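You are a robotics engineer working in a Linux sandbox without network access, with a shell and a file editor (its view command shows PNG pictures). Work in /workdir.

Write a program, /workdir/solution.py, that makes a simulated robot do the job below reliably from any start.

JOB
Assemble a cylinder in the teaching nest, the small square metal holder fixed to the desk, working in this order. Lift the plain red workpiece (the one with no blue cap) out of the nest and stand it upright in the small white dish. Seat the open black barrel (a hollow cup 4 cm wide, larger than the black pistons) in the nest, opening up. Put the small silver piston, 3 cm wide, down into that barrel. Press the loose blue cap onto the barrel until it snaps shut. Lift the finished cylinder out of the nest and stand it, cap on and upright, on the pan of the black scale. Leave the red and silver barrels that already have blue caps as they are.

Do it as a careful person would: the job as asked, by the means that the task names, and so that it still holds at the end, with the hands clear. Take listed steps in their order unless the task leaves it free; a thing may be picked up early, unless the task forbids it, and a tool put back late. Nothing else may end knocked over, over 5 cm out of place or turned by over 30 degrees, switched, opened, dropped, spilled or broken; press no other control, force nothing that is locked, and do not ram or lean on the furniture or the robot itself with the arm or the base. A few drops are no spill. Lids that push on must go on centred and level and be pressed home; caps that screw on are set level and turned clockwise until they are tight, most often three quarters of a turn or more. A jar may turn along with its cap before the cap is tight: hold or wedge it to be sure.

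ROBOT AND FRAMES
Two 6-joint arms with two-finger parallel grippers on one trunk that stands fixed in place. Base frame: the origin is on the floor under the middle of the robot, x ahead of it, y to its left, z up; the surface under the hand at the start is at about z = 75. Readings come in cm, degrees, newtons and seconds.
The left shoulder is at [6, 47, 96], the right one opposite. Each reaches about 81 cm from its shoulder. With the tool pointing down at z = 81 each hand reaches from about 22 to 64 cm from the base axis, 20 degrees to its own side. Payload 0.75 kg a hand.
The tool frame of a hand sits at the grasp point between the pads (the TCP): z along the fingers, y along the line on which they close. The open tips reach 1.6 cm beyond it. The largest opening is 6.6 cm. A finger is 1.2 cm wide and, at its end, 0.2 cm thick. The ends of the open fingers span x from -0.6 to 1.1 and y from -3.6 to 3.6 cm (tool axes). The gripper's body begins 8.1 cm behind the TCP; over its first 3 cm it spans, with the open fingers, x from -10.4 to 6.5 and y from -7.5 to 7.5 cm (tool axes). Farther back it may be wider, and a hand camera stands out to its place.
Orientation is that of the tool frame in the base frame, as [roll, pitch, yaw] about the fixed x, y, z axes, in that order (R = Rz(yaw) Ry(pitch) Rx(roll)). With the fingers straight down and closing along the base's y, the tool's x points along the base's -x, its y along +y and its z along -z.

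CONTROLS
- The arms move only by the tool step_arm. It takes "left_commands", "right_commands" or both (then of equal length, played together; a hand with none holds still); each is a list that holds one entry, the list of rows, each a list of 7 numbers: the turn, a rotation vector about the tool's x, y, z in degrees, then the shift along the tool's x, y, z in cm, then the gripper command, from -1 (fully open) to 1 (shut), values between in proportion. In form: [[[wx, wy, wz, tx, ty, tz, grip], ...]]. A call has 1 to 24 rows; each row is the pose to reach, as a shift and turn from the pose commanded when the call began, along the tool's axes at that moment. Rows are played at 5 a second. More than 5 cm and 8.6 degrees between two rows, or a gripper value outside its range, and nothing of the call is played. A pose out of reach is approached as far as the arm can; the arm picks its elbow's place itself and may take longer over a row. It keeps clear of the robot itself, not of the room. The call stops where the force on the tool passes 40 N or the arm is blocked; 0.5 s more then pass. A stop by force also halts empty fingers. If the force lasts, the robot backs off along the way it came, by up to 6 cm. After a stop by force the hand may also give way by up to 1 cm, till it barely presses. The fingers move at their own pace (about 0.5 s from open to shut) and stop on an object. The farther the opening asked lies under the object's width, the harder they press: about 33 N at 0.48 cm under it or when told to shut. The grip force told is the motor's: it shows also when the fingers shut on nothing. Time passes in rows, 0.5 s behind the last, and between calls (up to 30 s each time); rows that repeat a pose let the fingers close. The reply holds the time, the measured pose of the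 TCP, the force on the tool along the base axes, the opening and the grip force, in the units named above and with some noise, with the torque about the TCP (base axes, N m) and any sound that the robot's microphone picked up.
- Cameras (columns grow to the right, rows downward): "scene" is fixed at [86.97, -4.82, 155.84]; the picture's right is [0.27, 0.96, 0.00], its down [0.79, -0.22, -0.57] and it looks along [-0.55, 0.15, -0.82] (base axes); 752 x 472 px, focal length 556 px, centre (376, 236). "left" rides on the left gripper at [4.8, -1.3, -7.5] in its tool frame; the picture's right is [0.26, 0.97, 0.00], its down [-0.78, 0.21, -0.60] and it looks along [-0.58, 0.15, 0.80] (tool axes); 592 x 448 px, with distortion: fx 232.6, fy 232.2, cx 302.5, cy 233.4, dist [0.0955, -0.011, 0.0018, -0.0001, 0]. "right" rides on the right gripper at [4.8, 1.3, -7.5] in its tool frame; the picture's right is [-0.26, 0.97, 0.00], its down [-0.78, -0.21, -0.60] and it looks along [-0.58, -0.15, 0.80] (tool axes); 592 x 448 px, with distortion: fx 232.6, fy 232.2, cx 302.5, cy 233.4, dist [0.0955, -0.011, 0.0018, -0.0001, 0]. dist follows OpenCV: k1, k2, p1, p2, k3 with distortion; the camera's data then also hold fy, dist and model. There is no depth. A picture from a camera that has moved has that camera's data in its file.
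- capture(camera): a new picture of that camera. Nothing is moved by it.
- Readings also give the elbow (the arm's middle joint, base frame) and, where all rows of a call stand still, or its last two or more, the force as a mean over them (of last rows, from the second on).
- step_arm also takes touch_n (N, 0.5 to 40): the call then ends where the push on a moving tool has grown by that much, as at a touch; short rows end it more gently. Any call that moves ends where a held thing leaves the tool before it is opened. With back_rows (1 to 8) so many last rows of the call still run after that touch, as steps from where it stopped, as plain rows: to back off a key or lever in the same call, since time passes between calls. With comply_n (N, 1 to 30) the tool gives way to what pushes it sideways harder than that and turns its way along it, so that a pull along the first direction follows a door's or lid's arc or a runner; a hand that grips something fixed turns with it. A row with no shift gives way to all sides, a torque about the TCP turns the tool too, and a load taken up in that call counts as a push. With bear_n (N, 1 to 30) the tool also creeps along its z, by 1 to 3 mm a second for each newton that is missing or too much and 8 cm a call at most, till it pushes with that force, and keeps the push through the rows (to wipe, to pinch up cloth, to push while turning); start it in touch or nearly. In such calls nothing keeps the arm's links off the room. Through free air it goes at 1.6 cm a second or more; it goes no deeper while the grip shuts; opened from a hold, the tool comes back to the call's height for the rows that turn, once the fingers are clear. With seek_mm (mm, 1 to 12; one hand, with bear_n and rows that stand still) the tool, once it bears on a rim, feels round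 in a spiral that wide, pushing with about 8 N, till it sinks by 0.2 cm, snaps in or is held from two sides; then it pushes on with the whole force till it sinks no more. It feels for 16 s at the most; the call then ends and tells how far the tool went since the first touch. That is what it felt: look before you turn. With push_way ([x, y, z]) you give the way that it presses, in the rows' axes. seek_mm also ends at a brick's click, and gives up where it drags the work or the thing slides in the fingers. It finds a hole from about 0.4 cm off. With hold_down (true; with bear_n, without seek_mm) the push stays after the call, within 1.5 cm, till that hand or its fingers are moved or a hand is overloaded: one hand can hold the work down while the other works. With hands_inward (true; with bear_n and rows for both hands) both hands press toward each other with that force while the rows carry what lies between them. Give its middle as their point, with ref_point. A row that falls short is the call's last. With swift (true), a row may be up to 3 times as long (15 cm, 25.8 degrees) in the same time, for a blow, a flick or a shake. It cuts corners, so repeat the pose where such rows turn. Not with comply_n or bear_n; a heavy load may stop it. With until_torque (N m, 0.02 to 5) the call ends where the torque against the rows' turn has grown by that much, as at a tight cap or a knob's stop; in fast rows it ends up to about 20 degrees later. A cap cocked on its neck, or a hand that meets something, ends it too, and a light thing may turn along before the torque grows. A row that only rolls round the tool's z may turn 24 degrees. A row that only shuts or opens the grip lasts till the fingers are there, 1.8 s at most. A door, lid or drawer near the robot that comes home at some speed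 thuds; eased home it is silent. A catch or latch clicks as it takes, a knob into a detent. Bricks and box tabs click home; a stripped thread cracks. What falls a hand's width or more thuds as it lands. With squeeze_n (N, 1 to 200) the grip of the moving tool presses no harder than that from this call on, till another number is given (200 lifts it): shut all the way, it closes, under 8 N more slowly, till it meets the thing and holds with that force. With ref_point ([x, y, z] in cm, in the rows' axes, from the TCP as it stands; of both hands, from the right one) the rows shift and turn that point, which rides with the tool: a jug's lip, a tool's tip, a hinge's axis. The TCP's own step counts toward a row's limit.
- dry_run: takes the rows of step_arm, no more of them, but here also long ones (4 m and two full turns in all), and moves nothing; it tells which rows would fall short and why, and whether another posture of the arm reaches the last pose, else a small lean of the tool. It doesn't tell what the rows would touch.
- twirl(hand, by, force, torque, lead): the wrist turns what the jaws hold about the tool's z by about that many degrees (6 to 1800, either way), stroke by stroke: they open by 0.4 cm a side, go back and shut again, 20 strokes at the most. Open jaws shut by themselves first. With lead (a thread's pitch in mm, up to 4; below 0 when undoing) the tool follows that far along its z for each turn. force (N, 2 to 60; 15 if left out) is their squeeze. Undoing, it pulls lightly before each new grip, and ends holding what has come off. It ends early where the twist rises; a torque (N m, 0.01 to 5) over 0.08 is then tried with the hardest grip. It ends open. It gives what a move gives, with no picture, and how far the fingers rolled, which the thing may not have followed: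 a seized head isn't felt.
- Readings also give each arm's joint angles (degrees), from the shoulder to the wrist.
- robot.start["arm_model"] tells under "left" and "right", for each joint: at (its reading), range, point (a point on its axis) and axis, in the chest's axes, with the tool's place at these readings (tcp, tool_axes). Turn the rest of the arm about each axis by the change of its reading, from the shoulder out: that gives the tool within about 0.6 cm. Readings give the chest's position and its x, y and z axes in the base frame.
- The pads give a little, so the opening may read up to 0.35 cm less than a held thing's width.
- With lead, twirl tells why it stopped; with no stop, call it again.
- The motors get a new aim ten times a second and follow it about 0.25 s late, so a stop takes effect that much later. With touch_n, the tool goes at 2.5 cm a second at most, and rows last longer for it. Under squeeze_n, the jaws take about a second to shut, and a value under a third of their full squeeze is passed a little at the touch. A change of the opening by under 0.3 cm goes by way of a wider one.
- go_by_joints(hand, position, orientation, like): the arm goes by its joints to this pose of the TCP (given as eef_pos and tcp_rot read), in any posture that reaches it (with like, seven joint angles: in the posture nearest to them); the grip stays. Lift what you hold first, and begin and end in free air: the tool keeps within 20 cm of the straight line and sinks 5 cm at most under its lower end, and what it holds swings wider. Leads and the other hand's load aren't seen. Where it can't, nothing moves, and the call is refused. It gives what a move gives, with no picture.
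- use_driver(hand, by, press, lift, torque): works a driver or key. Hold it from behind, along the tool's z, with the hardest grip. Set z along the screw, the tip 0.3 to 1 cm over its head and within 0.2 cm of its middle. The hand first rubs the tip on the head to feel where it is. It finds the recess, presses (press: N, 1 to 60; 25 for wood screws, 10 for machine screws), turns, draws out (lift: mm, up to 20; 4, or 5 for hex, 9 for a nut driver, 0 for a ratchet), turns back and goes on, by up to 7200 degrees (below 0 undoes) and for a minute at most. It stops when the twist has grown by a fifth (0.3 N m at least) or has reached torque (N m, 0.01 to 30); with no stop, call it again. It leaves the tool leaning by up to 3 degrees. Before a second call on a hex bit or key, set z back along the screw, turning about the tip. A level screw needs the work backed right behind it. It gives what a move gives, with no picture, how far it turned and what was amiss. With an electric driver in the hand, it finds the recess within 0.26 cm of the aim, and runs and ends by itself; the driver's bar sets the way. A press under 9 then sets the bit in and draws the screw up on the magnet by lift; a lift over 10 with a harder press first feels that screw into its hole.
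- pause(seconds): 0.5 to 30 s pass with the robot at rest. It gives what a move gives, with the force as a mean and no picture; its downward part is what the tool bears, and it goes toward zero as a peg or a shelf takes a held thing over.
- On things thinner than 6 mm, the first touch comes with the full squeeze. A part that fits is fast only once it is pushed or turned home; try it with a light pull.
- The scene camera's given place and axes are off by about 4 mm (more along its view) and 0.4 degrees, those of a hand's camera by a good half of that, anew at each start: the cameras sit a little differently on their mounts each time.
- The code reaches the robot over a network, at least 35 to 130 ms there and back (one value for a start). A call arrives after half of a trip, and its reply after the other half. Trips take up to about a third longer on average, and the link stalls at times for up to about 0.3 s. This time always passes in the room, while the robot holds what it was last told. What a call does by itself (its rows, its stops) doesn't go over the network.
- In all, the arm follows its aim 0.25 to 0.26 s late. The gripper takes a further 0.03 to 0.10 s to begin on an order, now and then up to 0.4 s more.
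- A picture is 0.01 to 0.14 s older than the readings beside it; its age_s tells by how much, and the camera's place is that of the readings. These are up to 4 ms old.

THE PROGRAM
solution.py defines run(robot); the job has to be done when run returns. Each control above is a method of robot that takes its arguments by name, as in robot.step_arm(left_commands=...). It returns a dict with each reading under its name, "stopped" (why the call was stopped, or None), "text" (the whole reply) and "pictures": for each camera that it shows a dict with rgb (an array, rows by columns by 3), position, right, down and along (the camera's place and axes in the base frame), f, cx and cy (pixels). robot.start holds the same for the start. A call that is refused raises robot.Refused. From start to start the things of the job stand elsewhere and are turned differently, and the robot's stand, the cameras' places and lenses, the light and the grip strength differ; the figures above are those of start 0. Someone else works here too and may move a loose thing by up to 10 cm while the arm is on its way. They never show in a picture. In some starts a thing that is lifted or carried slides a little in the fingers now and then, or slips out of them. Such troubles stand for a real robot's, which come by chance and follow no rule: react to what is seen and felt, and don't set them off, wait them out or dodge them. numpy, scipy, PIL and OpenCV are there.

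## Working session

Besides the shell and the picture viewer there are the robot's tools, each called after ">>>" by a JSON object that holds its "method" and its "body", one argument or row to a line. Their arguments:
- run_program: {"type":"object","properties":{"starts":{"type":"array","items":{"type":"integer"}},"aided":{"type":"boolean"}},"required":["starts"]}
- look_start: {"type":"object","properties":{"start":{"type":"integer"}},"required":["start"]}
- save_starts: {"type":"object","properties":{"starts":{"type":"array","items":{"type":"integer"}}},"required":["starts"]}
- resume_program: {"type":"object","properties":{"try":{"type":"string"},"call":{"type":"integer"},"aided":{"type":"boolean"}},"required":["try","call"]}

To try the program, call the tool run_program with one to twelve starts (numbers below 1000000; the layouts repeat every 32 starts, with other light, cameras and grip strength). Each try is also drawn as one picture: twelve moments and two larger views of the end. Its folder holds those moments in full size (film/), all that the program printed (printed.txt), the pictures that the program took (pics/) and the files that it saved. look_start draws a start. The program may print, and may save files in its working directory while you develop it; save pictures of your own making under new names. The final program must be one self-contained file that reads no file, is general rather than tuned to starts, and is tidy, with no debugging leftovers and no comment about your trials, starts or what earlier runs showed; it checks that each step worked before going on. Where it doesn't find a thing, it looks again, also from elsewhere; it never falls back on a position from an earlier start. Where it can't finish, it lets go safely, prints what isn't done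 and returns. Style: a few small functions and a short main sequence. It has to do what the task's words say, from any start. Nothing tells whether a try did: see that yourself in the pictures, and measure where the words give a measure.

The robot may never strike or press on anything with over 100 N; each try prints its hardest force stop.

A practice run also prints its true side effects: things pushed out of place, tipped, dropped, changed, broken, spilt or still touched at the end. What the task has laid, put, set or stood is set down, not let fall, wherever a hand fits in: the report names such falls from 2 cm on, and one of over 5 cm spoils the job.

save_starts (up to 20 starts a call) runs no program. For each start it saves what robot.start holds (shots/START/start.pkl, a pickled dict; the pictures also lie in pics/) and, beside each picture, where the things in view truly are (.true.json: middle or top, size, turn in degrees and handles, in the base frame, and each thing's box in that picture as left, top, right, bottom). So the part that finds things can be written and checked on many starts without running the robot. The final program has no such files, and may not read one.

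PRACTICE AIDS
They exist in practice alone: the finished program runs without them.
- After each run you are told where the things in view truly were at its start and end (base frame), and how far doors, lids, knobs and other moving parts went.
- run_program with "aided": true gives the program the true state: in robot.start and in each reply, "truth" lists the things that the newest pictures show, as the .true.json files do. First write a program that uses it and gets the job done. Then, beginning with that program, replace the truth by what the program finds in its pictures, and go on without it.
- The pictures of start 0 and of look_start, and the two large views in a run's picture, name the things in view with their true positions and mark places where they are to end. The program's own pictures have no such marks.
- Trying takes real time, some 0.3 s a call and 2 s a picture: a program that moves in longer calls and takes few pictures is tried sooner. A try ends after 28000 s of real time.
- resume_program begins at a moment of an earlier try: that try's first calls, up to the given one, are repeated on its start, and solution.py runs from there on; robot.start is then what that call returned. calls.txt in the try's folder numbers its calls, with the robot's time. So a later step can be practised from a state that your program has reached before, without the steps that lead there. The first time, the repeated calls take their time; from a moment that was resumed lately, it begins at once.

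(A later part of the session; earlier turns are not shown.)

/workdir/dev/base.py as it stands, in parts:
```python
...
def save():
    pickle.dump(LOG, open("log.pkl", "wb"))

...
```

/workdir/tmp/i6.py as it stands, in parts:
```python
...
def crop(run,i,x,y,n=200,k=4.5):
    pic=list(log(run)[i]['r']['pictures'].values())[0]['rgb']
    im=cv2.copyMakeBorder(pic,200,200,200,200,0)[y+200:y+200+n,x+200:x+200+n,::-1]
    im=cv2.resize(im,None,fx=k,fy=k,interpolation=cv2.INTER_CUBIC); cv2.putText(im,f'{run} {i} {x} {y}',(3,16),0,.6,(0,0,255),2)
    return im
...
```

>>> {"method": "run_program", "body": {
  "starts": [332,338,339,340,342,343,347,348,349,350,351,326]
}}

```text
start 332: the program ran to its end; ended at 360 s after 208 calls; force stops 0; side effects: none; picture: runs/047_start332/film.png
truly, at the start (base frame, cm): red workpiece middle [43.5, -1.5, 80.0], turned -90.0 degrees; white weighing dish top [23.1, 1.2, 75.2], turned -161.0 degrees; black cylinder barrel middle [51.0, -18.6, 76.2], turned 73.0 degrees; teaching nest on the desk top [43.5, -1.5, 78.8], turned -90.0 degrees; silver piston middle [54.7, -3.5, 76.4], turned -90.0 degrees; black cylinder barrel top [51.0, -18.6, 75.3], turned 73.0 degrees; parts scale pan top [53.8, 18.0, 76.8], turned -90.0 degrees; white weighing dish middle [23.1, 1.2, 75.6], turned -161.0 degrees; parts scale tare button middle [43.4, 12.5, 76.9], slid to -0.0 (shut 0.0, open 0.2); blue barrel cap middle [45.0, -11.0, 77.8], turned -90.0 degrees; blue barrel cap middle [45.0, -19.0, 77.8], turned -90.0 degrees; silver cylinder barrel middle [45.0, -11.0, 76.2], turned -90.0 degrees; red cylinder barrel middle [45.0, -19.0, 76.2], turned -90.0 degrees; marker pen middle [49.0, 5.0, 75.9], turned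 -2.0 degrees; parts scale middle [52.0, 18.0, 75.9], turned -90.0 degrees
truly, at the end (base frame, cm): red workpiece middle [23.2, 0.9, 76.6], turned 18.0 degrees; white weighing dish top [23.1, 1.2, 75.2], turned -161.0 degrees; black cylinder barrel middle [52.7, 18.1, 78.0], turned 93.0 degrees; teaching nest on the desk top [43.5, -1.5, 78.8], turned -90.0 degrees; black cylinder barrel top [52.7, 18.1, 77.1], turned 93.0 degrees; parts scale pan top [53.8, 18.0, 76.8], turned -90.0 degrees; blue barrel cap middle [45.0, -19.0, 77.8], turned -90.0 degrees; grey workpiece pallet middle [49.5, -35.0, 75.6], turned -90.0 degrees; red cylinder barrel middle [45.0, -19.0, 76.2], turned -90.0 degrees; blue barrel cap middle [52.7, 18.1, 79.6], turned -63.0 degrees; parts scale tare button middle [43.4, 12.5, 76.9], slid to -0.0 (shut 0.0, open 0.2); parts scale middle [52.0, 18.0, 75.9], turned -90.0 degrees; blue barrel cap middle [45.0, -11.0, 77.8], turned -90.0 degrees; silver cylinder barrel middle [45.0, -11.0, 76.2], turned -90.0 degrees; cross screwdriver middle [43.5, -59.0, 76.5], turned -87.0 degrees; feed key middle [63.9, -33.0, 78.4], slid to -0.0 (shut 0.0, open 0.2)
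truly, parts that move: parts scale tare button slides from 0 (shut) to 2 (open) mm: -0 at the start, -0 to -0 on the way, -0 at the end; feed key slides from 0 (shut) to 2 (open) mm: -0 at the start, -0 to -0 on the way, -0 at the end
Setback: the loose blue cap is not at [ 44.  -10.8  75.2]
The cylinder is assembled and stands on the scale.

start 338: the program ran to its end; ended at 310 s after 182 calls; force stops 0; side effects: none; picture: runs/047_start338/film.png
truly, at the start (base frame, cm): red workpiece middle [48.5, -1.5, 80.0], turned -90.0 degrees; white weighing dish top [35.5, 19.2, 75.2], turned 11.0 degrees; black cylinder barrel middle [56.2, -16.7, 76.2], turned -26.0 degrees; teaching nest on the desk top [48.5, -1.5, 78.8], turned -90.0 degrees; silver piston middle [59.7, -3.5, 76.4], turned -90.0 degrees; black cylinder barrel top [56.2, -16.7, 75.3], turned -26.0 degrees; parts scale pan top [58.8, 18.0, 76.8], turned -90.0 degrees; parts scale tare button middle [48.4, 12.5, 76.9], slid to -0.0 (shut 0.0, open 0.2); white weighing dish middle [35.5, 19.2, 75.6], turned 11.0 degrees; marker pen middle [54.0, 5.0, 75.9], turned -2.0 degrees; parts scale middle [57.0, 18.0, 75.9], turned -90.0 degrees; blue barrel cap middle [50.0, -19.0, 77.8], turned -90.0 degrees; blue barrel cap middle [50.0, -11.0, 77.8], turned -90.0 degrees; red cylinder barrel middle [50.0, -19.0, 76.2], turned -90.0 degrees; silver cylinder barrel middle [50.0, -11.0, 76.2], turned -90.0 degrees; grey workpiece pallet middle [54.5, -35.0, 75.6], turned -90.0 degrees
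truly, at the end (base frame, cm): red workpiece middle [36.2, 18.7, 76.6], turned -145.0 degrees; white weighing dish top [35.6, 19.1, 75.2], turned 11.0 degrees; black cylinder barrel middle [57.4, 17.0, 78.0], turned -30.0 degrees; teaching nest on the desk top [48.5, -1.5, 78.8], turned -90.0 degrees; black cylinder barrel top [57.4, 17.0, 77.1], turned -30.0 degrees; parts scale pan top [58.8, 18.0, 76.8], turned -90.0 degrees; white weighing dish middle [35.6, 19.1, 75.6], turned 11.0 degrees; blue barrel cap middle [50.0, -19.0, 77.8], turned -90.0 degrees; grey workpiece pallet middle [54.5, -35.0, 75.6], turned -90.0 degrees; red cylinder barrel middle [50.0, -19.0, 76.2], turned -90.0 degrees; parts scale tare button middle [48.4, 12.5, 76.9], slid to -0.0 (shut 0.0, open 0.2); blue barrel cap middle [57.4, 17.0, 79.6], turned -98.0 degrees; blue barrel cap middle [50.0, -11.0, 77.8], turned -90.0 degrees; parts scale middle [57.0, 18.0, 75.9], turned -90.0 degrees; cross screwdriver middle [48.5, -59.0, 76.5], turned -87.0 degrees; silver cylinder barrel middle [50.0, -11.0, 76.2], turned -90.0 degrees
truly, parts that move: parts scale tare button slides from 0 (shut) to 2 (open) mm: -0 at the start, -0 to -0 on the way, -0 at the end; feed key slides from 0 (shut) to 2 (open) mm: -0 at the start, -0 to -0 on the way, -0 at the end
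The cylinder is assembled and stands on the scale.

start 339: the program ran to its end; ended at 391 s after 198 calls; force stops 0; side effects: none; picture: runs/047_start339/film.png
truly, at the start (base frame, cm): red workpiece middle [42.9, 4.0, 80.0], turned -164.0 degrees; white weighing dish top [27.3, 15.0, 75.2], turned -43.0 degrees; black cylinder barrel middle [53.7, -15.1, 76.2], turned 65.0 degrees; teaching nest on the desk top [43.5, 3.5, 78.8], turned -90.0 degrees; silver piston middle [54.7, 1.5, 76.4], turned -90.0 degrees; black cylinder barrel top [53.7, -15.1, 75.3], turned 65.0 degrees; parts scale pan top [53.8, 23.0, 76.8], turned -90.0 degrees; white weighing dish middle [27.3, 15.0, 75.6], turned -43.0 degrees; parts scale tare button middle [43.4, 17.5, 76.9], slid to -0.0 (shut 0.0, open 0.2); marker pen middle [49.0, 10.0, 75.9], turned -2.0 degrees; blue barrel cap middle [45.0, -6.0, 77.8], turned -90.0 degrees; blue barrel cap middle [45.0, -14.0, 77.8], turned -90.0 degrees; parts scale middle [52.0, 23.0, 75.9], turned -90.0 degrees; silver cylinder barrel middle [45.0, -6.0, 76.2], turned -90.0 degrees; red cylinder barrel middle [45.0, -14.0, 76.2], turned -90.0 degrees; yellow piston tray middle [57.0, -1.0, 75.8], turned -90.0 degrees
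truly, at the end (base frame, cm): red workpiece middle [27.5, 14.7, 76.6], turned -171.0 degrees; white weighing dish top [27.4, 15.0, 75.2], turned -43.0 degrees; black cylinder barrel middle [51.6, 23.5, 78.0], turned 74.0 degrees; teaching nest on the desk top [43.5, 3.5, 78.8], turned -90.0 degrees; silver piston middle [51.6, 23.6, 78.2], turned -86.0 degrees; black cylinder barrel top [51.6, 23.5, 77.1], turned 74.0 degrees; parts scale pan top [53.8, 23.0, 76.8], turned -90.0 degrees; blue barrel cap middle [51.6, 23.5, 79.6], turned -92.0 degrees; grey workpiece pallet middle [49.5, -30.0, 75.6], turned -90.0 degrees; parts scale tare button middle [43.4, 17.5, 76.9], slid to -0.0 (shut 0.0, open 0.2); parts scale middle [52.0, 23.0, 75.9], turned -90.0 degrees; blue barrel cap middle [45.0, -14.0, 77.8], turned -90.0 degrees; cross screwdriver middle [43.5, -54.0, 76.5], turned -87.0 degrees; white weighing dish middle [27.4, 15.0, 75.6], turned -43.0 degrees; red cylinder barrel middle [45.0, -14.0, 76.2], turned -90.0 degrees; swing key middle [63.9, -32.5, 78.4], slid to -0.0 (shut 0.0, open 0.2)
truly, parts that move: parts scale tare button slides from 0 (shut) to 2 (open) mm: -0 at the start, -0 to -0 on the way, -0 at the end; swing key slides from 0 (shut) to 2 (open) mm: -0 at the start, -0 to -0 on the way, -0 at the end; test key slides from 0 (shut) to 2 (open) mm: -0 at the start, -0 to -0 on the way, -0 at the end; feed key slides from 0 (shut) to 2 (open) mm: -0 at the start, -0 to -0 on the way, -0 at the end
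The cylinder is assembled and stands on the scale.

start 340: the program ran to its end; ended at 391 s after 224 calls; force stops 0; side effects: none; picture: runs/047_start340/film.png
truly, at the start (base frame, cm): red workpiece middle [48.5, 3.5, 80.0], turned -90.0 degrees; white weighing dish top [35.5, 24.4, 75.2], turned 124.0 degrees; black cylinder barrel middle [59.0, -11.1, 76.2], turned 15.0 degrees; teaching nest on the desk top [48.5, 3.5, 78.8], turned -90.0 degrees; silver piston middle [59.7, 1.5, 76.4], turned -90.0 degrees; black cylinder barrel top [59.0, -11.1, 75.3], turned 15.0 degrees; parts scale pan top [58.8, 23.0, 76.8], turned -90.0 degrees; blue barrel cap middle [50.0, -6.0, 77.8], turned -90.0 degrees; blue barrel cap middle [50.0, -14.0, 77.8], turned -90.0 degrees; silver cylinder barrel middle [50.0, -6.0, 76.2], turned -90.0 degrees; red cylinder barrel middle [50.0, -14.0, 76.2], turned -90.0 degrees; white weighing dish middle [35.5, 24.4, 75.6], turned 124.0 degrees; parts scale tare button middle [48.4, 17.5, 76.9], slid to -0.0 (shut 0.0, open 0.2); marker pen middle [54.0, 10.0, 75.9], turned -2.0 degrees; grey workpiece pallet middle [54.5, -30.0, 75.6], turned -90.0 degrees; yellow piston tray middle [62.0, -1.0, 75.8], turned -90.0 degrees
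truly, at the end (base frame, cm): red workpiece middle [35.8, 24.5, 76.6], turned -156.0 degrees; white weighing dish top [35.5, 24.4, 75.2], turned 124.0 degrees; black cylinder barrel middle [56.9, 22.8, 78.0], turned 7.0 degrees; teaching nest on the desk top [48.5, 3.5, 78.8], turned -90.0 degrees; black cylinder barrel top [56.9, 22.8, 77.1], turned 7.0 degrees; parts scale pan top [58.8, 23.0, 76.8], turned -90.0 degrees; white weighing dish middle [35.5, 24.4, 75.6], turned 124.0 degrees; parts scale tare button middle [48.4, 17.5, 76.9], slid to -0.0 (shut 0.0, open 0.2); grey workpiece pallet middle [54.5, -30.0, 75.6], turned -90.0 degrees; blue barrel cap middle [56.9, 22.8, 79.5], turned -27.0 degrees; cross screwdriver middle [48.5, -54.0, 76.5], turned -87.0 degrees; blue barrel cap middle [50.0, -14.0, 77.8], turned -90.0 degrees; parts scale middle [57.0, 23.0, 75.9], turned -90.0 degrees; red cylinder barrel middle [50.0, -14.0, 76.2], turned -90.0 degrees; marker pen middle [54.0, 10.0, 75.9], turned -2.0 degrees; blue barrel cap middle [50.0, -6.0, 77.8], turned -90.0 degrees
truly, parts that move: parts scale tare button slides from 0 (shut) to 2 (open) mm: -0 at the start, -0 to -0 on the way, -0 at the end; feed key slides from 0 (shut) to 2 (open) mm: -0 at the start, -0 to -0 on the way, -0 at the end
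Setback: the cap had to be pressed on again
The cylinder is assembled and stands on the scale.

start 342: the program ran to its end; ended at 332 s after 186 calls; force stops 0; side effects: none; picture: runs/047_start342/film.png
truly, at the start (base frame, cm): red workpiece middle [48.5, 3.5, 80.0], turned -90.0 degrees; white weighing dish top [39.8, 24.2, 75.2], turned 59.0 degrees; black cylinder barrel middle [58.6, -11.2, 76.2], turned -168.0 degrees; teaching nest on the desk top [48.5, 3.5, 78.8], turned -90.0 degrees; silver piston middle [59.7, 1.5, 76.4], turned -90.0 degrees; black cylinder barrel top [58.6, -11.2, 75.3], turned -168.0 degrees; parts scale pan top [58.8, 23.0, 76.8], turned -90.0 degrees; parts scale tare button middle [48.4, 17.5, 76.9], slid to -0.0 (shut 0.0, open 0.2); white weighing dish middle [39.8, 24.2, 75.6], turned 59.0 degrees; blue barrel cap middle [50.0, -6.0, 77.8], turned -90.0 degrees; blue barrel cap middle [50.0, -14.0, 77.8], turned -90.0 degrees; silver cylinder barrel middle [50.0, -6.0, 76.2], turned -90.0 degrees; red cylinder barrel middle [50.0, -14.0, 76.2], turned -90.0 degrees; marker pen middle [54.0, 10.0, 75.9], turned -2.0 degrees; parts scale middle [57.0, 23.0, 75.9], turned -90.0 degrees; yellow piston tray middle [62.0, -1.0, 75.8], turned -90.0 degrees
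truly, at the end (base frame, cm): red workpiece middle [40.1, 23.8, 76.6], turned -140.0 degrees; white weighing dish top [39.9, 24.1, 75.2], turned 59.0 degrees; black cylinder barrel middle [57.5, 21.6, 78.0], turned -148.0 degrees; teaching nest on the desk top [48.5, 3.5, 78.8], turned -90.0 degrees; black cylinder barrel top [57.5, 21.6, 77.1], turned -148.0 degrees; parts scale pan top [58.8, 23.0, 76.8], turned -90.0 degrees; white weighing dish middle [39.9, 24.1, 75.6], turned 59.0 degrees; parts scale tare button middle [48.4, 17.5, 76.9], slid to -0.0 (shut 0.0, open 0.2); grey workpiece pallet middle [54.5, -30.0, 75.6], turned -90.0 degrees; blue barrel cap middle [57.5, 21.6, 79.6], turned -82.0 degrees; cross screwdriver middle [48.5, -54.0, 76.5], turned -87.0 degrees; blue barrel cap middle [50.0, -14.0, 77.8], turned -90.0 degrees; parts scale middle [57.0, 23.0, 75.9], turned -90.0 degrees; red cylinder barrel middle [50.0, -14.0, 76.2], turned -90.0 degrees; marker pen middle [54.0, 10.0, 75.9], turned -2.0 degrees; blue barrel cap middle [50.0, -6.0, 77.8], turned -90.0 degrees
truly, parts that move: parts scale tare button slides from 0 (shut) to 2 (open) mm: -0 at the start, -0 to -0 on the way, -0 at the end; feed key slides from 0 (shut) to 2 (open) mm: -0 at the start, -0 to -0 on the way, -0 at the end
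The cylinder is assembled and stands on the scale.

start 343: the program ran to its end; ended at 330 s after 191 calls; force stops 0; side effects: none; picture: runs/047_start343/film.png
truly, at the start (base frame, cm): red workpiece middle [43.5, -1.5, 80.0], turned -90.0 degrees; white weighing dish top [31.6, 16.8, 75.2], turned 60.0 degrees; black cylinder barrel middle [65.7, -22.9, 76.2], turned 6.0 degrees; teaching nest on the desk top [43.5, -1.5, 78.8], turned -90.0 degrees; silver piston middle [54.7, -3.5, 76.4], turned -90.0 degrees; black cylinder barrel top [65.7, -22.9, 75.3], turned 6.0 degrees; parts scale pan top [53.8, 18.0, 76.8], turned -90.0 degrees; parts scale tare button middle [43.4, 12.5, 76.9], slid to -0.0 (shut 0.0, open 0.2); blue barrel cap middle [45.0, -11.0, 77.8], turned -90.0 degrees; white weighing dish middle [31.6, 16.8, 75.6], turned 60.0 degrees; blue barrel cap middle [45.0, -19.0, 77.8], turned -90.0 degrees; silver cylinder barrel middle [45.0, -11.0, 76.2], turned -90.0 degrees; red cylinder barrel middle [45.0, -19.0, 76.2], turned -90.0 degrees; marker pen middle [49.0, 5.0, 75.9], turned -2.0 degrees; parts scale middle [52.0, 18.0, 75.9], turned -90.0 degrees; yellow piston tray middle [57.0, -6.0, 75.8], turned -90.0 degrees
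truly, at the end (base frame, cm): red workpiece middle [32.0, 16.4, 76.6], turned -60.0 degrees; white weighing dish top [31.7, 16.6, 75.2], turned 60.0 degrees; black cylinder barrel middle [52.2, 16.7, 78.0], turned 57.0 degrees; teaching nest on the desk top [43.5, -1.5, 78.8], turned -90.0 degrees; black cylinder barrel top [52.2, 16.7, 77.1], turned 57.0 degrees; parts scale pan top [53.8, 18.0, 76.8], turned -90.0 degrees; blue barrel cap middle [45.0, -19.0, 77.8], turned -90.0 degrees; grey workpiece pallet middle [49.5, -35.0, 75.6], turned -90.0 degrees; red cylinder barrel middle [45.0, -19.0, 76.2], turned -90.0 degrees; white weighing dish middle [31.7, 16.6, 75.6], turned 60.0 degrees; blue barrel cap middle [52.2, 16.7, 79.6], turned -74.0 degrees; parts scale tare button middle [43.4, 12.5, 76.9], slid to -0.0 (shut 0.0, open 0.2); parts scale middle [52.0, 18.0, 75.9], turned -90.0 degrees; blue barrel cap middle [45.0, -11.0, 77.8], turned -90.0 degrees; silver cylinder barrel middle [45.0, -11.0, 76.2], turned -90.0 degrees; cross screwdriver middle [43.5, -59.0, 76.5], turned -87.0 degrees
truly, parts that move: parts scale tare button slides from 0 (shut) to 2 (open) mm: -0 at the start, -0 to -0 on the way, -0 at the end; feed key slides from 0 (shut) to 2 (open) mm: -0 at the start, -0 to -0 on the way, -0 at the end; swing key slides from 0 (shut) to 2 (open) mm: -0 at the start, -0 to -0 on the way, -0 at the end; test key slides from 0 (shut) to 2 (open) mm: -0 at the start, -0 to -0 on the way, -0 at the end
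The cylinder is assembled and stands on the scale.

start 347: the program ran to its end; ended at 333 s after 183 calls; force stops 0; side effects: none; picture: runs/047_start347/film.png
truly, at the start (base frame, cm): red workpiece middle [43.5, 3.5, 80.0], turned -90.0 degrees; white weighing dish top [28.8, 24.3, 75.2], turned -158.0 degrees; black cylinder barrel middle [51.8, -16.8, 76.2], turned 15.0 degrees; teaching nest on the desk top [43.5, 3.5, 78.8], turned -90.0 degrees; silver piston middle [54.7, 1.5, 76.4], turned -90.0 degrees; black cylinder barrel top [51.8, -16.8, 75.3], turned 15.0 degrees; parts scale pan top [53.8, 23.0, 76.8], turned -90.0 degrees; blue barrel cap middle [45.0, -14.0, 77.8], turned -90.0 degrees; blue barrel cap middle [45.0, -6.0, 77.8], turned -90.0 degrees; red cylinder barrel middle [45.0, -14.0, 76.2], turned -90.0 degrees; silver cylinder barrel middle [45.0, -6.0, 76.2], turned -90.0 degrees; white weighing dish middle [28.8, 24.3, 75.6], turned -158.0 degrees; parts scale tare button middle [43.4, 17.5, 76.9], slid to -0.0 (shut 0.0, open 0.2); yellow piston tray middle [57.0, -1.0, 75.8], turned -90.0 degrees; marker pen middle [49.0, 10.0, 75.9], turned -2.0 degrees; grey workpiece pallet middle [49.5, -30.0, 75.6], turned -90.0 degrees
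truly, at the end (base frame, cm): red workpiece middle [29.3, 23.9, 76.6], turned -161.0 degrees; white weighing dish top [28.9, 24.2, 75.2], turned -158.0 degrees; black cylinder barrel middle [53.3, 22.2, 78.0], turned 63.0 degrees; teaching nest on the desk top [43.5, 3.5, 78.8], turned -90.0 degrees; black cylinder barrel top [53.3, 22.2, 77.1], turned 63.0 degrees; parts scale pan top [53.8, 23.0, 76.8], turned -90.0 degrees; white weighing dish middle [28.9, 24.2, 75.6], turned -158.0 degrees; grey workpiece pallet middle [49.5, -30.0, 75.6], turned -90.0 degrees; parts scale tare button middle [43.4, 17.5, 76.9], slid to -0.0 (shut 0.0, open 0.2); blue barrel cap middle [53.3, 22.2, 79.6], turned -88.0 degrees; parts scale middle [52.0, 23.0, 75.9], turned -90.0 degrees; blue barrel cap middle [45.0, -14.0, 77.8], turned -90.0 degrees; cross screwdriver middle [43.5, -54.0, 76.5], turned -87.0 degrees; red cylinder barrel middle [45.0, -14.0, 76.2], turned -90.0 degrees; swing key middle [63.9, -32.5, 78.4], slid to -0.0 (shut 0.0, open 0.2); test key middle [63.9, -37.0, 78.4], slid to -0.0 (shut 0.0, open 0.2)
truly, parts that move: parts scale tare button slides from 0 (shut) to 2 (open) mm: -0 at the start, -0 to -0 on the way, -0 at the end; swing key slides from 0 (shut) to 2 (open) mm: -0 at the start, -0 to -0 on the way, -0 at the end; feed key slides from 0 (shut) to 2 (open) mm: -0 at the start, -0 to -0 on the way, -0 at the end; test key slides from 0 (shut) to 2 (open) mm: -0 at the start, -0 to -0 on the way, -0 at the end
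The cylinder is assembled and stands on the scale.

start 348: the program ran to its end; ended at 316 s after 183 calls; force stops 0; side effects: none; picture: runs/047_start348/film.png
truly, at the start (base frame, cm): red workpiece middle [48.5, -1.5, 80.0], turned -90.0 degrees; white weighing dish top [31.6, 17.7, 75.2], turned -163.0 degrees; black cylinder barrel middle [43.8, -21.0, 76.2], turned 135.0 degrees; teaching nest on the desk top [48.5, -1.5, 78.8], turned -90.0 degrees; silver piston middle [59.7, -3.5, 76.4], turned -90.0 degrees; black cylinder barrel top [43.8, -21.0, 75.3], turned 135.0 degrees; parts scale pan top [58.8, 18.0, 76.8], turned -90.0 degrees; white weighing dish middle [31.6, 17.7, 75.6], turned -163.0 degrees; parts scale tare button middle [48.4, 12.5, 76.9], slid to -0.0 (shut 0.0, open 0.2); blue barrel cap middle [50.0, -19.0, 77.8], turned -90.0 degrees; blue barrel cap middle [50.0, -11.0, 77.8], turned -90.0 degrees; red cylinder barrel middle [50.0, -19.0, 76.2], turned -90.0 degrees; silver cylinder barrel middle [50.0, -11.0, 76.2], turned -90.0 degrees; marker pen middle [54.0, 5.0, 75.9], turned -2.0 degrees; parts scale middle [57.0, 18.0, 75.9], turned -90.0 degrees; grey workpiece pallet middle [54.5, -35.0, 75.6], turned -90.0 degrees
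truly, at the end (base frame, cm): red workpiece middle [31.7, 17.2, 76.6], turned -60.0 degrees; white weighing dish top [31.6, 17.6, 75.2], turned -163.0 degrees; black cylinder barrel middle [58.0, 18.4, 78.0], turned -118.0 degrees; teaching nest on the desk top [48.5, -1.5, 78.8], turned -90.0 degrees; black cylinder barrel top [58.0, 18.4, 77.1], turned -118.0 degrees; parts scale pan top [58.8, 18.0, 76.8], turned -90.0 degrees; white weighing dish middle [31.6, 17.6, 75.6], turned -163.0 degrees; blue barrel cap middle [50.0, -19.0, 77.8], turned -90.0 degrees; grey workpiece pallet middle [54.5, -35.0, 75.6], turned -90.0 degrees; red cylinder barrel middle [50.0, -19.0, 76.2], turned -90.0 degrees; parts scale tare button middle [48.4, 12.5, 76.9], slid to -0.0 (shut 0.0, open 0.2); blue barrel cap middle [58.0, 18.4, 79.6], turned -34.0 degrees; blue barrel cap middle [50.0, -11.0, 77.8], turned -90.0 degrees; parts scale middle [57.0, 18.0, 75.9], turned -90.0 degrees; cross screwdriver middle [48.5, -59.0, 76.5], turned -87.0 degrees; silver cylinder barrel middle [50.0, -11.0, 76.2], turned -90.0 degrees
truly, parts that move: parts scale tare button slides from 0 (shut) to 2 (open) mm: -0 at the start, -0 to -0 on the way, -0 at the end; feed key slides from 0 (shut) to 2 (open) mm: -0 at the start, -0 to -0 on the way, -0 at the end
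The cylinder is assembled and stands on the scale.

start 349: the program ran to its end; ended at 336 s after 190 calls; force stops 0; side effects: none; picture: runs/047_start349/film.png
truly, at the start (base frame, cm): red workpiece middle [53.5, -6.5, 80.0], turned -90.0 degrees; white weighing dish top [40.9, 2.8, 75.2], turned -147.0 degrees; black cylinder barrel middle [63.5, -22.7, 76.2], turned 106.0 degrees; teaching nest on the desk top [53.5, -6.5, 78.8], turned -90.0 degrees; silver piston middle [64.7, -8.5, 76.4], turned -90.0 degrees; black cylinder barrel top [63.5, -22.7, 75.3], turned 106.0 degrees; parts scale pan top [63.8, 13.0, 76.8], turned -90.0 degrees; white weighing dish middle [40.9, 2.8, 75.6], turned -147.0 degrees; blue barrel cap middle [55.0, -24.0, 77.8], turned -90.0 degrees; blue barrel cap middle [55.0, -16.0, 77.8], turned -90.0 degrees; red cylinder barrel middle [55.0, -24.0, 76.2], turned -90.0 degrees; silver cylinder barrel middle [55.0, -16.0, 76.2], turned -90.0 degrees; parts scale tare button middle [53.4, 7.5, 76.9], slid to -0.0 (shut 0.0, open 0.2); grey workpiece pallet middle [59.5, -40.0, 75.6], turned -90.0 degrees; marker pen middle [59.0, 0.0, 75.9], turned -2.0 degrees
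truly, at the end (base frame, cm): red workpiece middle [41.1, 2.9, 76.6], turned -61.0 degrees; white weighing dish top [40.9, 2.8, 75.2], turned -147.0 degrees; black cylinder barrel middle [62.9, 11.5, 78.0], turned 154.0 degrees; teaching nest on the desk top [53.5, -6.5, 78.8], turned -90.0 degrees; black cylinder barrel top [62.9, 11.5, 77.1], turned 154.0 degrees; parts scale pan top [63.8, 13.0, 76.8], turned -90.0 degrees; blue barrel cap middle [55.0, -24.0, 77.8], turned -90.0 degrees; red cylinder barrel middle [55.0, -24.0, 76.2], turned -90.0 degrees; blue barrel cap middle [55.0, -16.0, 77.8], turned -90.0 degrees; grey workpiece pallet middle [59.5, -40.0, 75.6], turned -90.0 degrees; silver cylinder barrel middle [55.0, -16.0, 76.2], turned -90.0 degrees; parts scale tare button middle [53.4, 7.5, 76.9], slid to -0.0 (shut 0.0, open 0.2); white weighing dish middle [40.9, 2.8, 75.6], turned -147.0 degrees; blue barrel cap middle [62.9, 11.5, 79.6], turned -22.0 degrees; parts scale middle [62.0, 13.0, 75.9], turned -90.0 degrees; cross screwdriver middle [53.5, -64.0, 76.5], turned -87.0 degrees
truly, parts that move: parts scale tare button slides from 0 (shut) to 2 (open) mm: -0 at the start, -0 to -0 on the way, -0 at the end; feed key slides from 0 (shut) to 2 (open) mm: -0 at the start, -0 to -0 on the way, -0 at the end
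The cylinder is assembled and stands on the scale.

start 350: the program ran to its end; ended at 691 s after 324 calls; force stops 0; side effects: none; picture: runs/047_start350/film.png
truly, at the start (base frame, cm): red workpiece middle [43.5, -1.5, 80.0], turned -90.0 degrees; white weighing dish top [32.2, 9.9, 75.2], turned 151.0 degrees; black cylinder barrel middle [51.0, -18.6, 76.2], turned 117.0 degrees; teaching nest on the desk top [43.5, -1.5, 78.8], turned -90.0 degrees; silver piston middle [54.7, -3.5, 76.4], turned -90.0 degrees; black cylinder barrel top [51.0, -18.6, 75.3], turned 117.0 degrees; parts scale pan top [53.8, 18.0, 76.8], turned -90.0 degrees; white weighing dish middle [32.2, 9.9, 75.6], turned 151.0 degrees; parts scale tare button middle [43.4, 12.5, 76.9], slid to -0.0 (shut 0.0, open 0.2); marker pen middle [49.0, 5.0, 75.9], turned -2.0 degrees; blue barrel cap middle [45.0, -11.0, 77.8], turned -90.0 degrees; parts scale middle [52.0, 18.0, 75.9], turned -90.0 degrees; silver cylinder barrel middle [45.0, -11.0, 76.2], turned -90.0 degrees; blue barrel cap middle [45.0, -19.0, 77.8], turned -90.0 degrees; yellow piston tray middle [57.0, -6.0, 75.8], turned -90.0 degrees; red cylinder barrel middle [45.0, -19.0, 76.2], turned -90.0 degrees
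truly, at the end (base frame, cm): red workpiece middle [32.0, 10.0, 76.6], turned -47.0 degrees; white weighing dish top [32.2, 10.0, 75.2], turned 151.0 degrees; black cylinder barrel middle [51.5, 17.2, 78.0], turned -5.0 degrees; teaching nest on the desk top [43.5, -1.5, 78.8], turned -90.0 degrees; black cylinder barrel top [51.5, 17.2, 77.1], turned -5.0 degrees; parts scale pan top [53.8, 18.0, 76.8], turned -90.0 degrees; blue barrel cap middle [45.0, -19.0, 77.8], turned -90.0 degrees; grey workpiece pallet middle [49.5, -35.0, 75.6], turned -90.0 degrees; red cylinder barrel middle [45.0, -19.0, 76.2], turned -90.0 degrees; blue barrel cap middle [51.5, 17.2, 79.6], turned -44.0 degrees; parts scale tare button middle [43.4, 12.5, 76.9], slid to -0.0 (shut 0.0, open 0.2); parts scale middle [52.0, 18.0, 75.9], turned -90.0 degrees; blue barrel cap middle [44.8, -11.5, 77.8], turned -91.0 degrees; white weighing dish middle [32.2, 10.0, 75.6], turned 151.0 degrees; silver cylinder barrel middle [44.8, -11.5, 76.2], turned -91.0 degrees; cross screwdriver middle [43.5, -59.0, 76.5], turned -87.0 degrees
truly, parts that move: parts scale tare button slides from 0 (shut) to 2 (open) mm: -0 at the start, -0 to -0 on the way, -0 at the end; feed key slides from 0 (shut) to 2 (open) mm: -0 at the start, -0 to -0 on the way, -0 at the end
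Setback: the red workpiece lies askew in the fingers
Setback: the right arm was stopped: stopped in row 16 (right hand): the held thing left the tool; the commanded pose is now the measured one
Setback: the black barrel had toppled
Setback: the black barrel had toppled
Setback: the black barrel had toppled
The cylinder is assembled and stands on the scale.

start 351: the program ran to its end; ended at 316 s after 186 calls; force stops 0; side effects: none; picture: runs/047_start351/film.png
truly, at the start (base frame, cm): red workpiece middle [48.5, 3.5, 80.0], turned -90.0 degrees; white weighing dish top [34.0, 0.3, 75.2], turned 79.0 degrees; black cylinder barrel middle [56.6, -16.7, 76.2], turned 2.0 degrees; teaching nest on the desk top [48.5, 3.5, 78.8], turned -90.0 degrees; silver piston middle [59.7, 1.5, 76.4], turned -90.0 degrees; black cylinder barrel top [56.6, -16.7, 75.3], turned 2.0 degrees; parts scale pan top [58.8, 23.0, 76.8], turned -90.0 degrees; white weighing dish middle [34.0, 0.3, 75.6], turned 79.0 degrees; blue barrel cap middle [50.0, -14.0, 77.8], turned -90.0 degrees; blue barrel cap middle [50.0, -6.0, 77.8], turned -90.0 degrees; red cylinder barrel middle [50.0, -14.0, 76.2], turned -90.0 degrees; parts scale tare button middle [48.4, 17.5, 76.9], slid to -0.0 (shut 0.0, open 0.2); silver cylinder barrel middle [50.0, -6.0, 76.2], turned -90.0 degrees; marker pen middle [54.0, 10.0, 75.9], turned -2.0 degrees
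truly, at the end (base frame, cm): red workpiece middle [34.3, 0.0, 76.6], turned -102.0 degrees; white weighing dish top [34.1, 0.2, 75.2], turned 79.0 degrees; black cylinder barrel middle [56.9, 22.3, 78.0], turned 58.0 degrees; teaching nest on the desk top [48.5, 3.5, 78.8], turned -90.0 degrees; black cylinder barrel top [56.9, 22.3, 77.1], turned 58.0 degrees; parts scale pan top [58.8, 23.0, 76.8], turned -90.0 degrees; parts scale tare button middle [48.4, 17.5, 76.9], slid to -0.0 (shut 0.0, open 0.2); grey workpiece pallet middle [54.5, -30.0, 75.6], turned -90.0 degrees; blue barrel cap middle [56.9, 22.3, 79.6], turned -93.0 degrees; cross screwdriver middle [48.5, -54.0, 76.5], turned -87.0 degrees; blue barrel cap middle [50.0, -14.0, 77.8], turned -90.0 degrees; parts scale middle [57.0, 23.0, 75.9], turned -90.0 degrees; red cylinder barrel middle [50.0, -14.0, 76.2], turned -90.0 degrees; blue barrel cap middle [50.0, -6.0, 77.8], turned -90.0 degrees; marker pen middle [54.0, 10.0, 75.9], turned -2.0 degrees; silver cylinder barrel middle [50.0, -6.0, 76.2], turned -90.0 degrees
truly, parts that move: parts scale tare button slides from 0 (shut) to 2 (open) mm: -0 at the start, -0 to -0 on the way, -0 at the end; feed key slides from 0 (shut) to 2 (open) mm: -0 at the start, -0 to -0 on the way, -0 at the end; swing key slides from 0 (shut) to 2 (open) mm: -0 at the start, -0 to -0 on the way, -0 at the end
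The cylinder is assembled and stands on the scale.

start 326: the program ran to its end; ended at 389 s after 208 calls; force stops 0; side effects: none; picture: runs/047_start326/film.png
truly, at the start (base frame, cm): red workpiece middle [53.1, -6.2, 80.0], turned 115.0 degrees; white weighing dish top [45.3, -6.7, 75.2], turned -111.0 degrees; black cylinder barrel middle [63.8, -23.0, 76.2], turned -134.0 degrees; teaching nest on the desk top [53.5, -6.5, 78.8], turned -90.0 degrees; silver piston middle [64.7, -8.5, 76.4], turned -90.0 degrees; black cylinder barrel top [63.8, -23.0, 75.3], turned -134.0 degrees; parts scale pan top [63.8, 13.0, 76.8], turned -90.0 degrees; parts scale tare button middle [53.4, 7.5, 76.9], slid to -0.0 (shut 0.0, open 0.2); blue barrel cap middle [55.0, -24.0, 77.8], turned -90.0 degrees; blue barrel cap middle [55.0, -16.0, 77.8], turned -90.0 degrees; red cylinder barrel middle [55.0, -24.0, 76.2], turned -90.0 degrees; white weighing dish middle [45.3, -6.7, 75.6], turned -111.0 degrees; silver cylinder barrel middle [55.0, -16.0, 76.2], turned -90.0 degrees; parts scale middle [62.0, 13.0, 75.9], turned -90.0 degrees; marker pen middle [59.0, 0.0, 75.9], turned -2.0 degrees; grey workpiece pallet middle [59.5, -40.0, 75.6], turned -90.0 degrees
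truly, at the end (base frame, cm): red workpiece middle [45.5, -6.5, 76.6], turned 100.0 degrees; white weighing dish top [45.4, -6.7, 75.2], turned -111.0 degrees; black cylinder barrel middle [63.2, 13.5, 78.0], turned 171.0 degrees; teaching nest on the desk top [53.5, -6.5, 78.8], turned -90.0 degrees; black cylinder barrel top [63.2, 13.5, 77.1], turned 171.0 degrees; parts scale pan top [63.8, 13.0, 76.8], turned -90.0 degrees; blue barrel cap middle [55.0, -24.0, 77.8], turned -90.0 degrees; red cylinder barrel middle [55.0, -24.0, 76.2], turned -90.0 degrees; blue barrel cap middle [55.0, -16.0, 77.8], turned -90.0 degrees; grey workpiece pallet middle [59.5, -40.0, 75.6], turned -90.0 degrees; silver cylinder barrel middle [55.0, -16.0, 76.2], turned -90.0 degrees; white weighing dish middle [45.4, -6.7, 75.6], turned -111.0 degrees; parts scale tare button middle [53.4, 7.5, 76.9], slid to -0.0 (shut 0.0, open 0.2); blue barrel cap middle [63.2, 13.5, 79.6], turned -106.0 degrees; parts scale middle [62.0, 13.0, 75.9], turned -90.0 degrees; cross screwdriver middle [53.5, -64.0, 76.5], turned -87.0 degrees
truly, parts that move: parts scale tare button slides from 0 (shut) to 2 (open) mm: -0 at the start, -0 to -0 on the way, -0 at the end; feed key slides from 0 (shut) to 2 (open) mm: -0 at the start, -0 to -0 on the way, -0 at the end; swing key slides from 0 (shut) to 2 (open) mm: -0 at the start, -0 to -0 on the way, -0 at the end
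Setback: the black barrel is not at [ 63.9 -22.9  74.6]
The cylinder is assembled and stands on the scale.
```

```bash
cd /workdir && cp solution.py dev/old/final047.py && mkdir -p dev/old/v047 && cp dev/c[1-6]*.py dev/old/v047/ && python3 - <<'E'
from PIL import Image, ImageDraw
import glob,os
S=[332,338,339,340,342,343,347,348,349,350,351,326]
W=Image.new('RGB',(1600,6*250),'white')
for k,s in enumerate(S):
    fs=sorted(glob.glob(f'runs/047_start{s}/pics/*.png'))
    num=lambda f:int(os.path.basename(f)[:3])
    # the piston check is the only place where a hand takes two pictures in a row right before a scene picture
    cand=[fs[i] for i in range(2,len(fs)-1) if 'scene' not in fs[i] and 'scene' not in fs[i-1] and num(fs[i])-num(fs[i-1])==1 and 'scene' in fs[i+1]]
    p=cand[1] if len(cand)>1 else cand[0]
    a=Image.open(p).convert('RGB').crop((130,0,470,250)).point(lambda v:int(255*(v/255)**0.7))
    b=Image.open([f for f in fs if 'scene' in f][-1]).convert('RGB').crop((60,150,612,450)).resize((460,250))
    x,y=800*(k%2),250*(k//2); W.paste(a,(x,y)); W.paste(b,(x+340,y)); ImageDraw.Draw(W).text((x+4,y+4),f'{s} {os.path.basename(p)}',fill='red')
W.save('tmp/ends047.png')
E
```

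```text
(no output)
```

View /workdir/tmp/ends047.png

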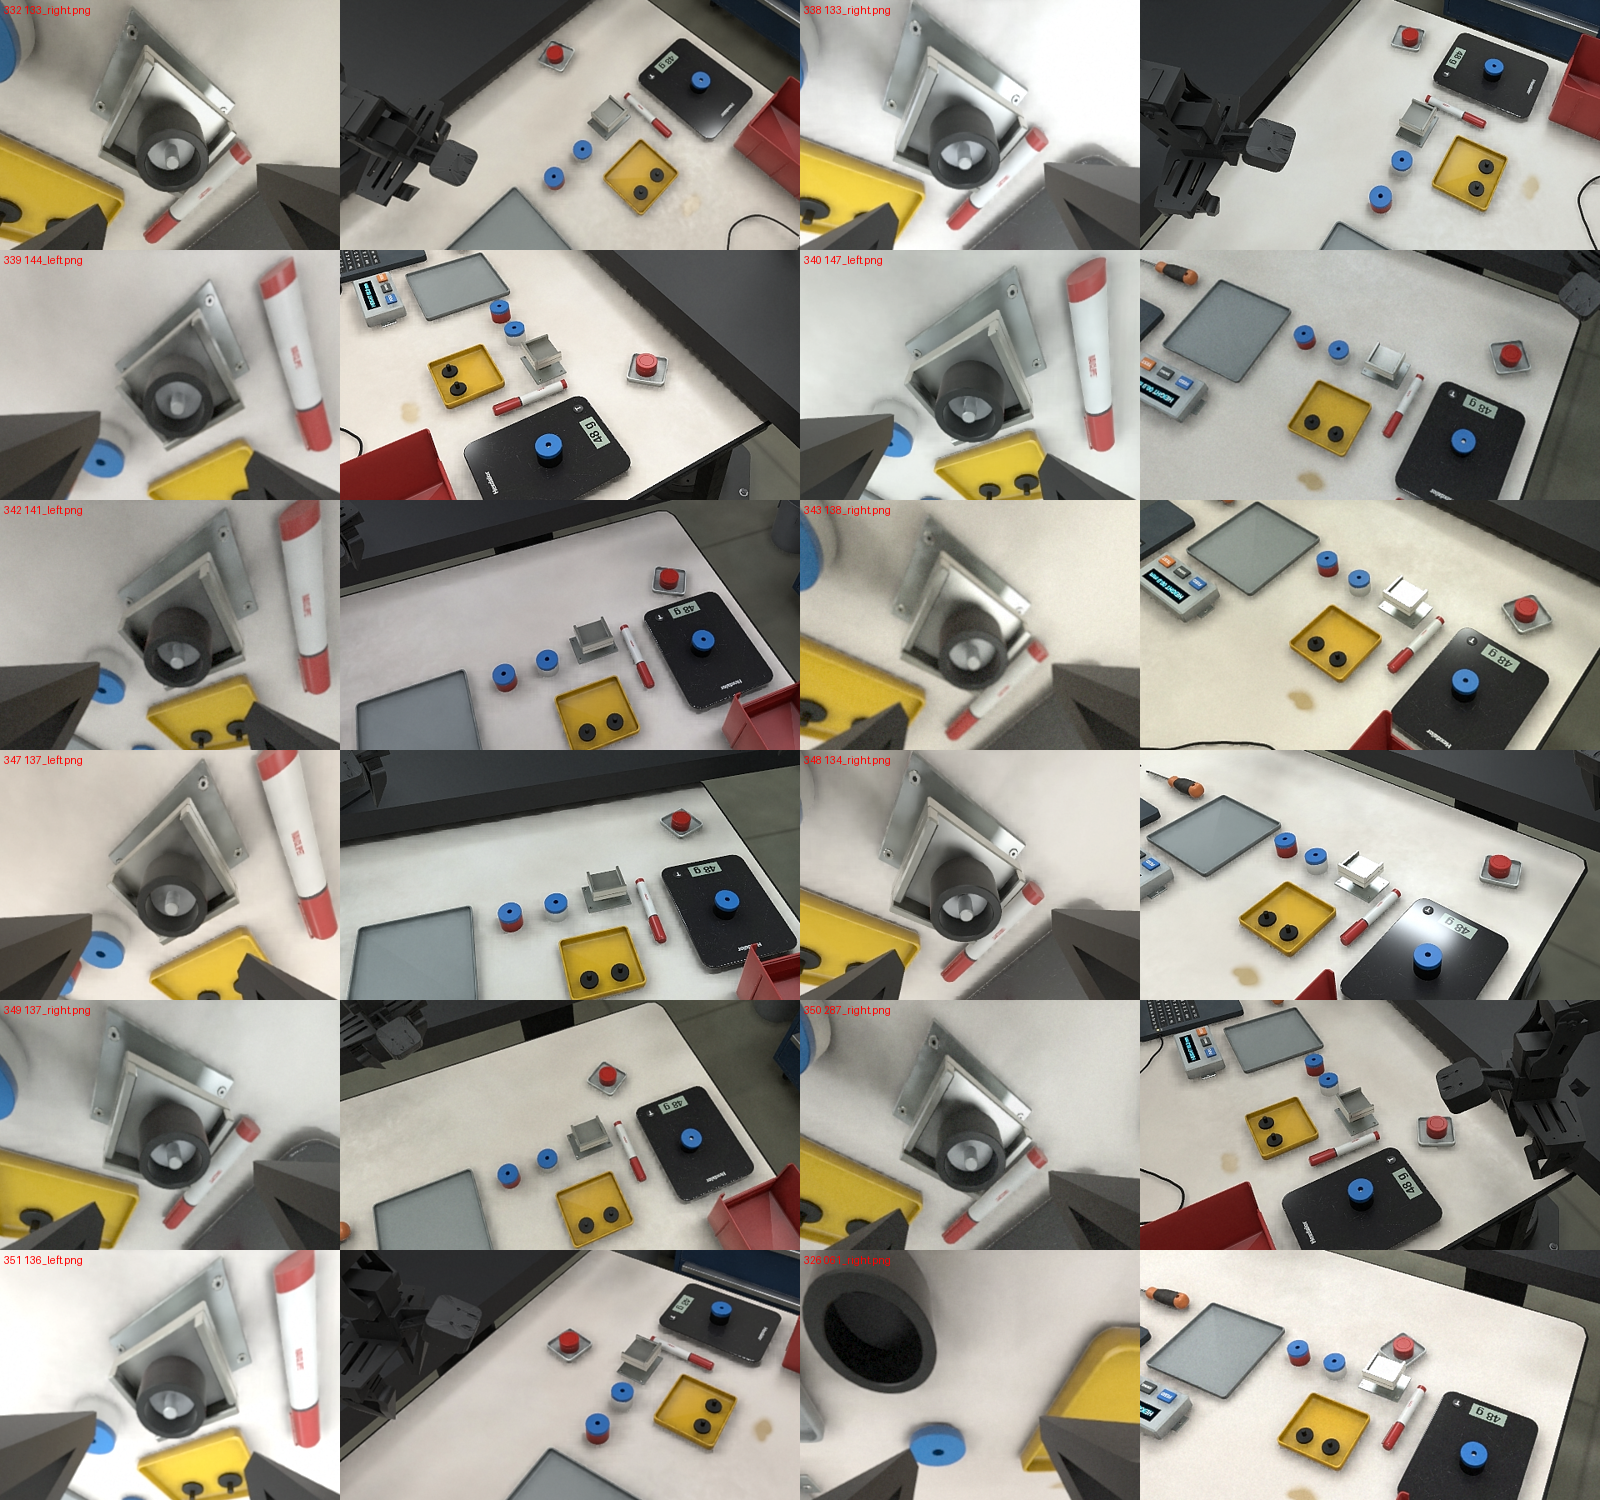

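View /workdir/runs/047_start350/film.png

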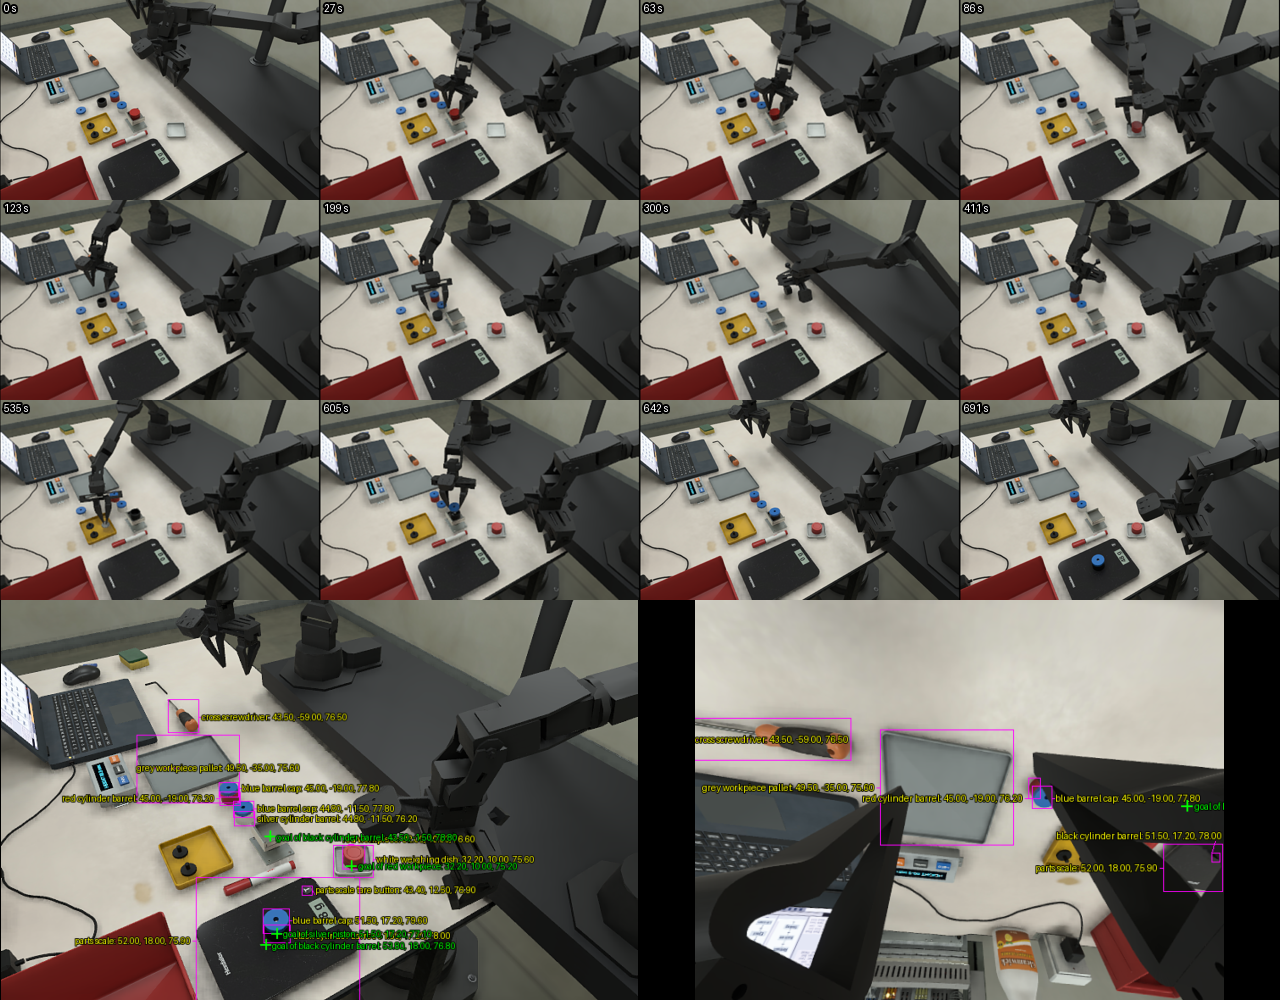

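```bash
cd /workdir && cmp solution.py runs/047_start326/solution.py && echo same-as-run; grep -n -i "note(\|truth\|open(\|pickle\|debug\|imwrite\|start [0-9]\|trial" solution.py; grep -n "print(" solution.py; python3 - <<'E'
from PIL import Image
import glob,os
fs=sorted(glob.glob('runs/047_start326/pics/*.png')); num=lambda f:int(os.path.basename(f)[:3])
c=[fs[i] for i in range(2,len(fs)-1) if 'scene' not in fs[i] and 'scene' not in fs[i-1] and num(fs[i])-num(fs[i-1])==1 and 'scene' in fs[i+1]]
print(c); W=Image.new('RGB',(300*len(c),227))
for k,f in enumerate(c): W.paste(Image.open(f).convert('RGB').crop((130,0,470,257)).resize((300,227)),(300*k,0))
W.save('tmp/p326.png')
E
```

```text
same-as-run
1260:            print(f"Setback: {trouble}")
1295:            print("Not done:", "; ".join(task for task, *_ in STEPS[number:]))
1298:        print("The cylinder is assembled and stands on the scale.")
1300:        print("Not done: take the hands clear")
['runs/047_start326/pics/049_right.png', 'runs/047_start326/pics/061_right.png', 'runs/047_start326/pics/153_right.png']
```

View /workdir/tmp/p326.png

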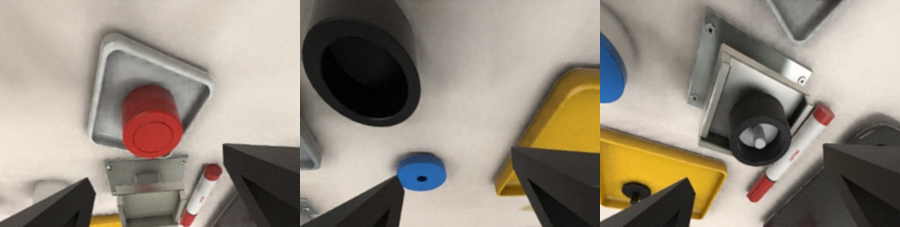

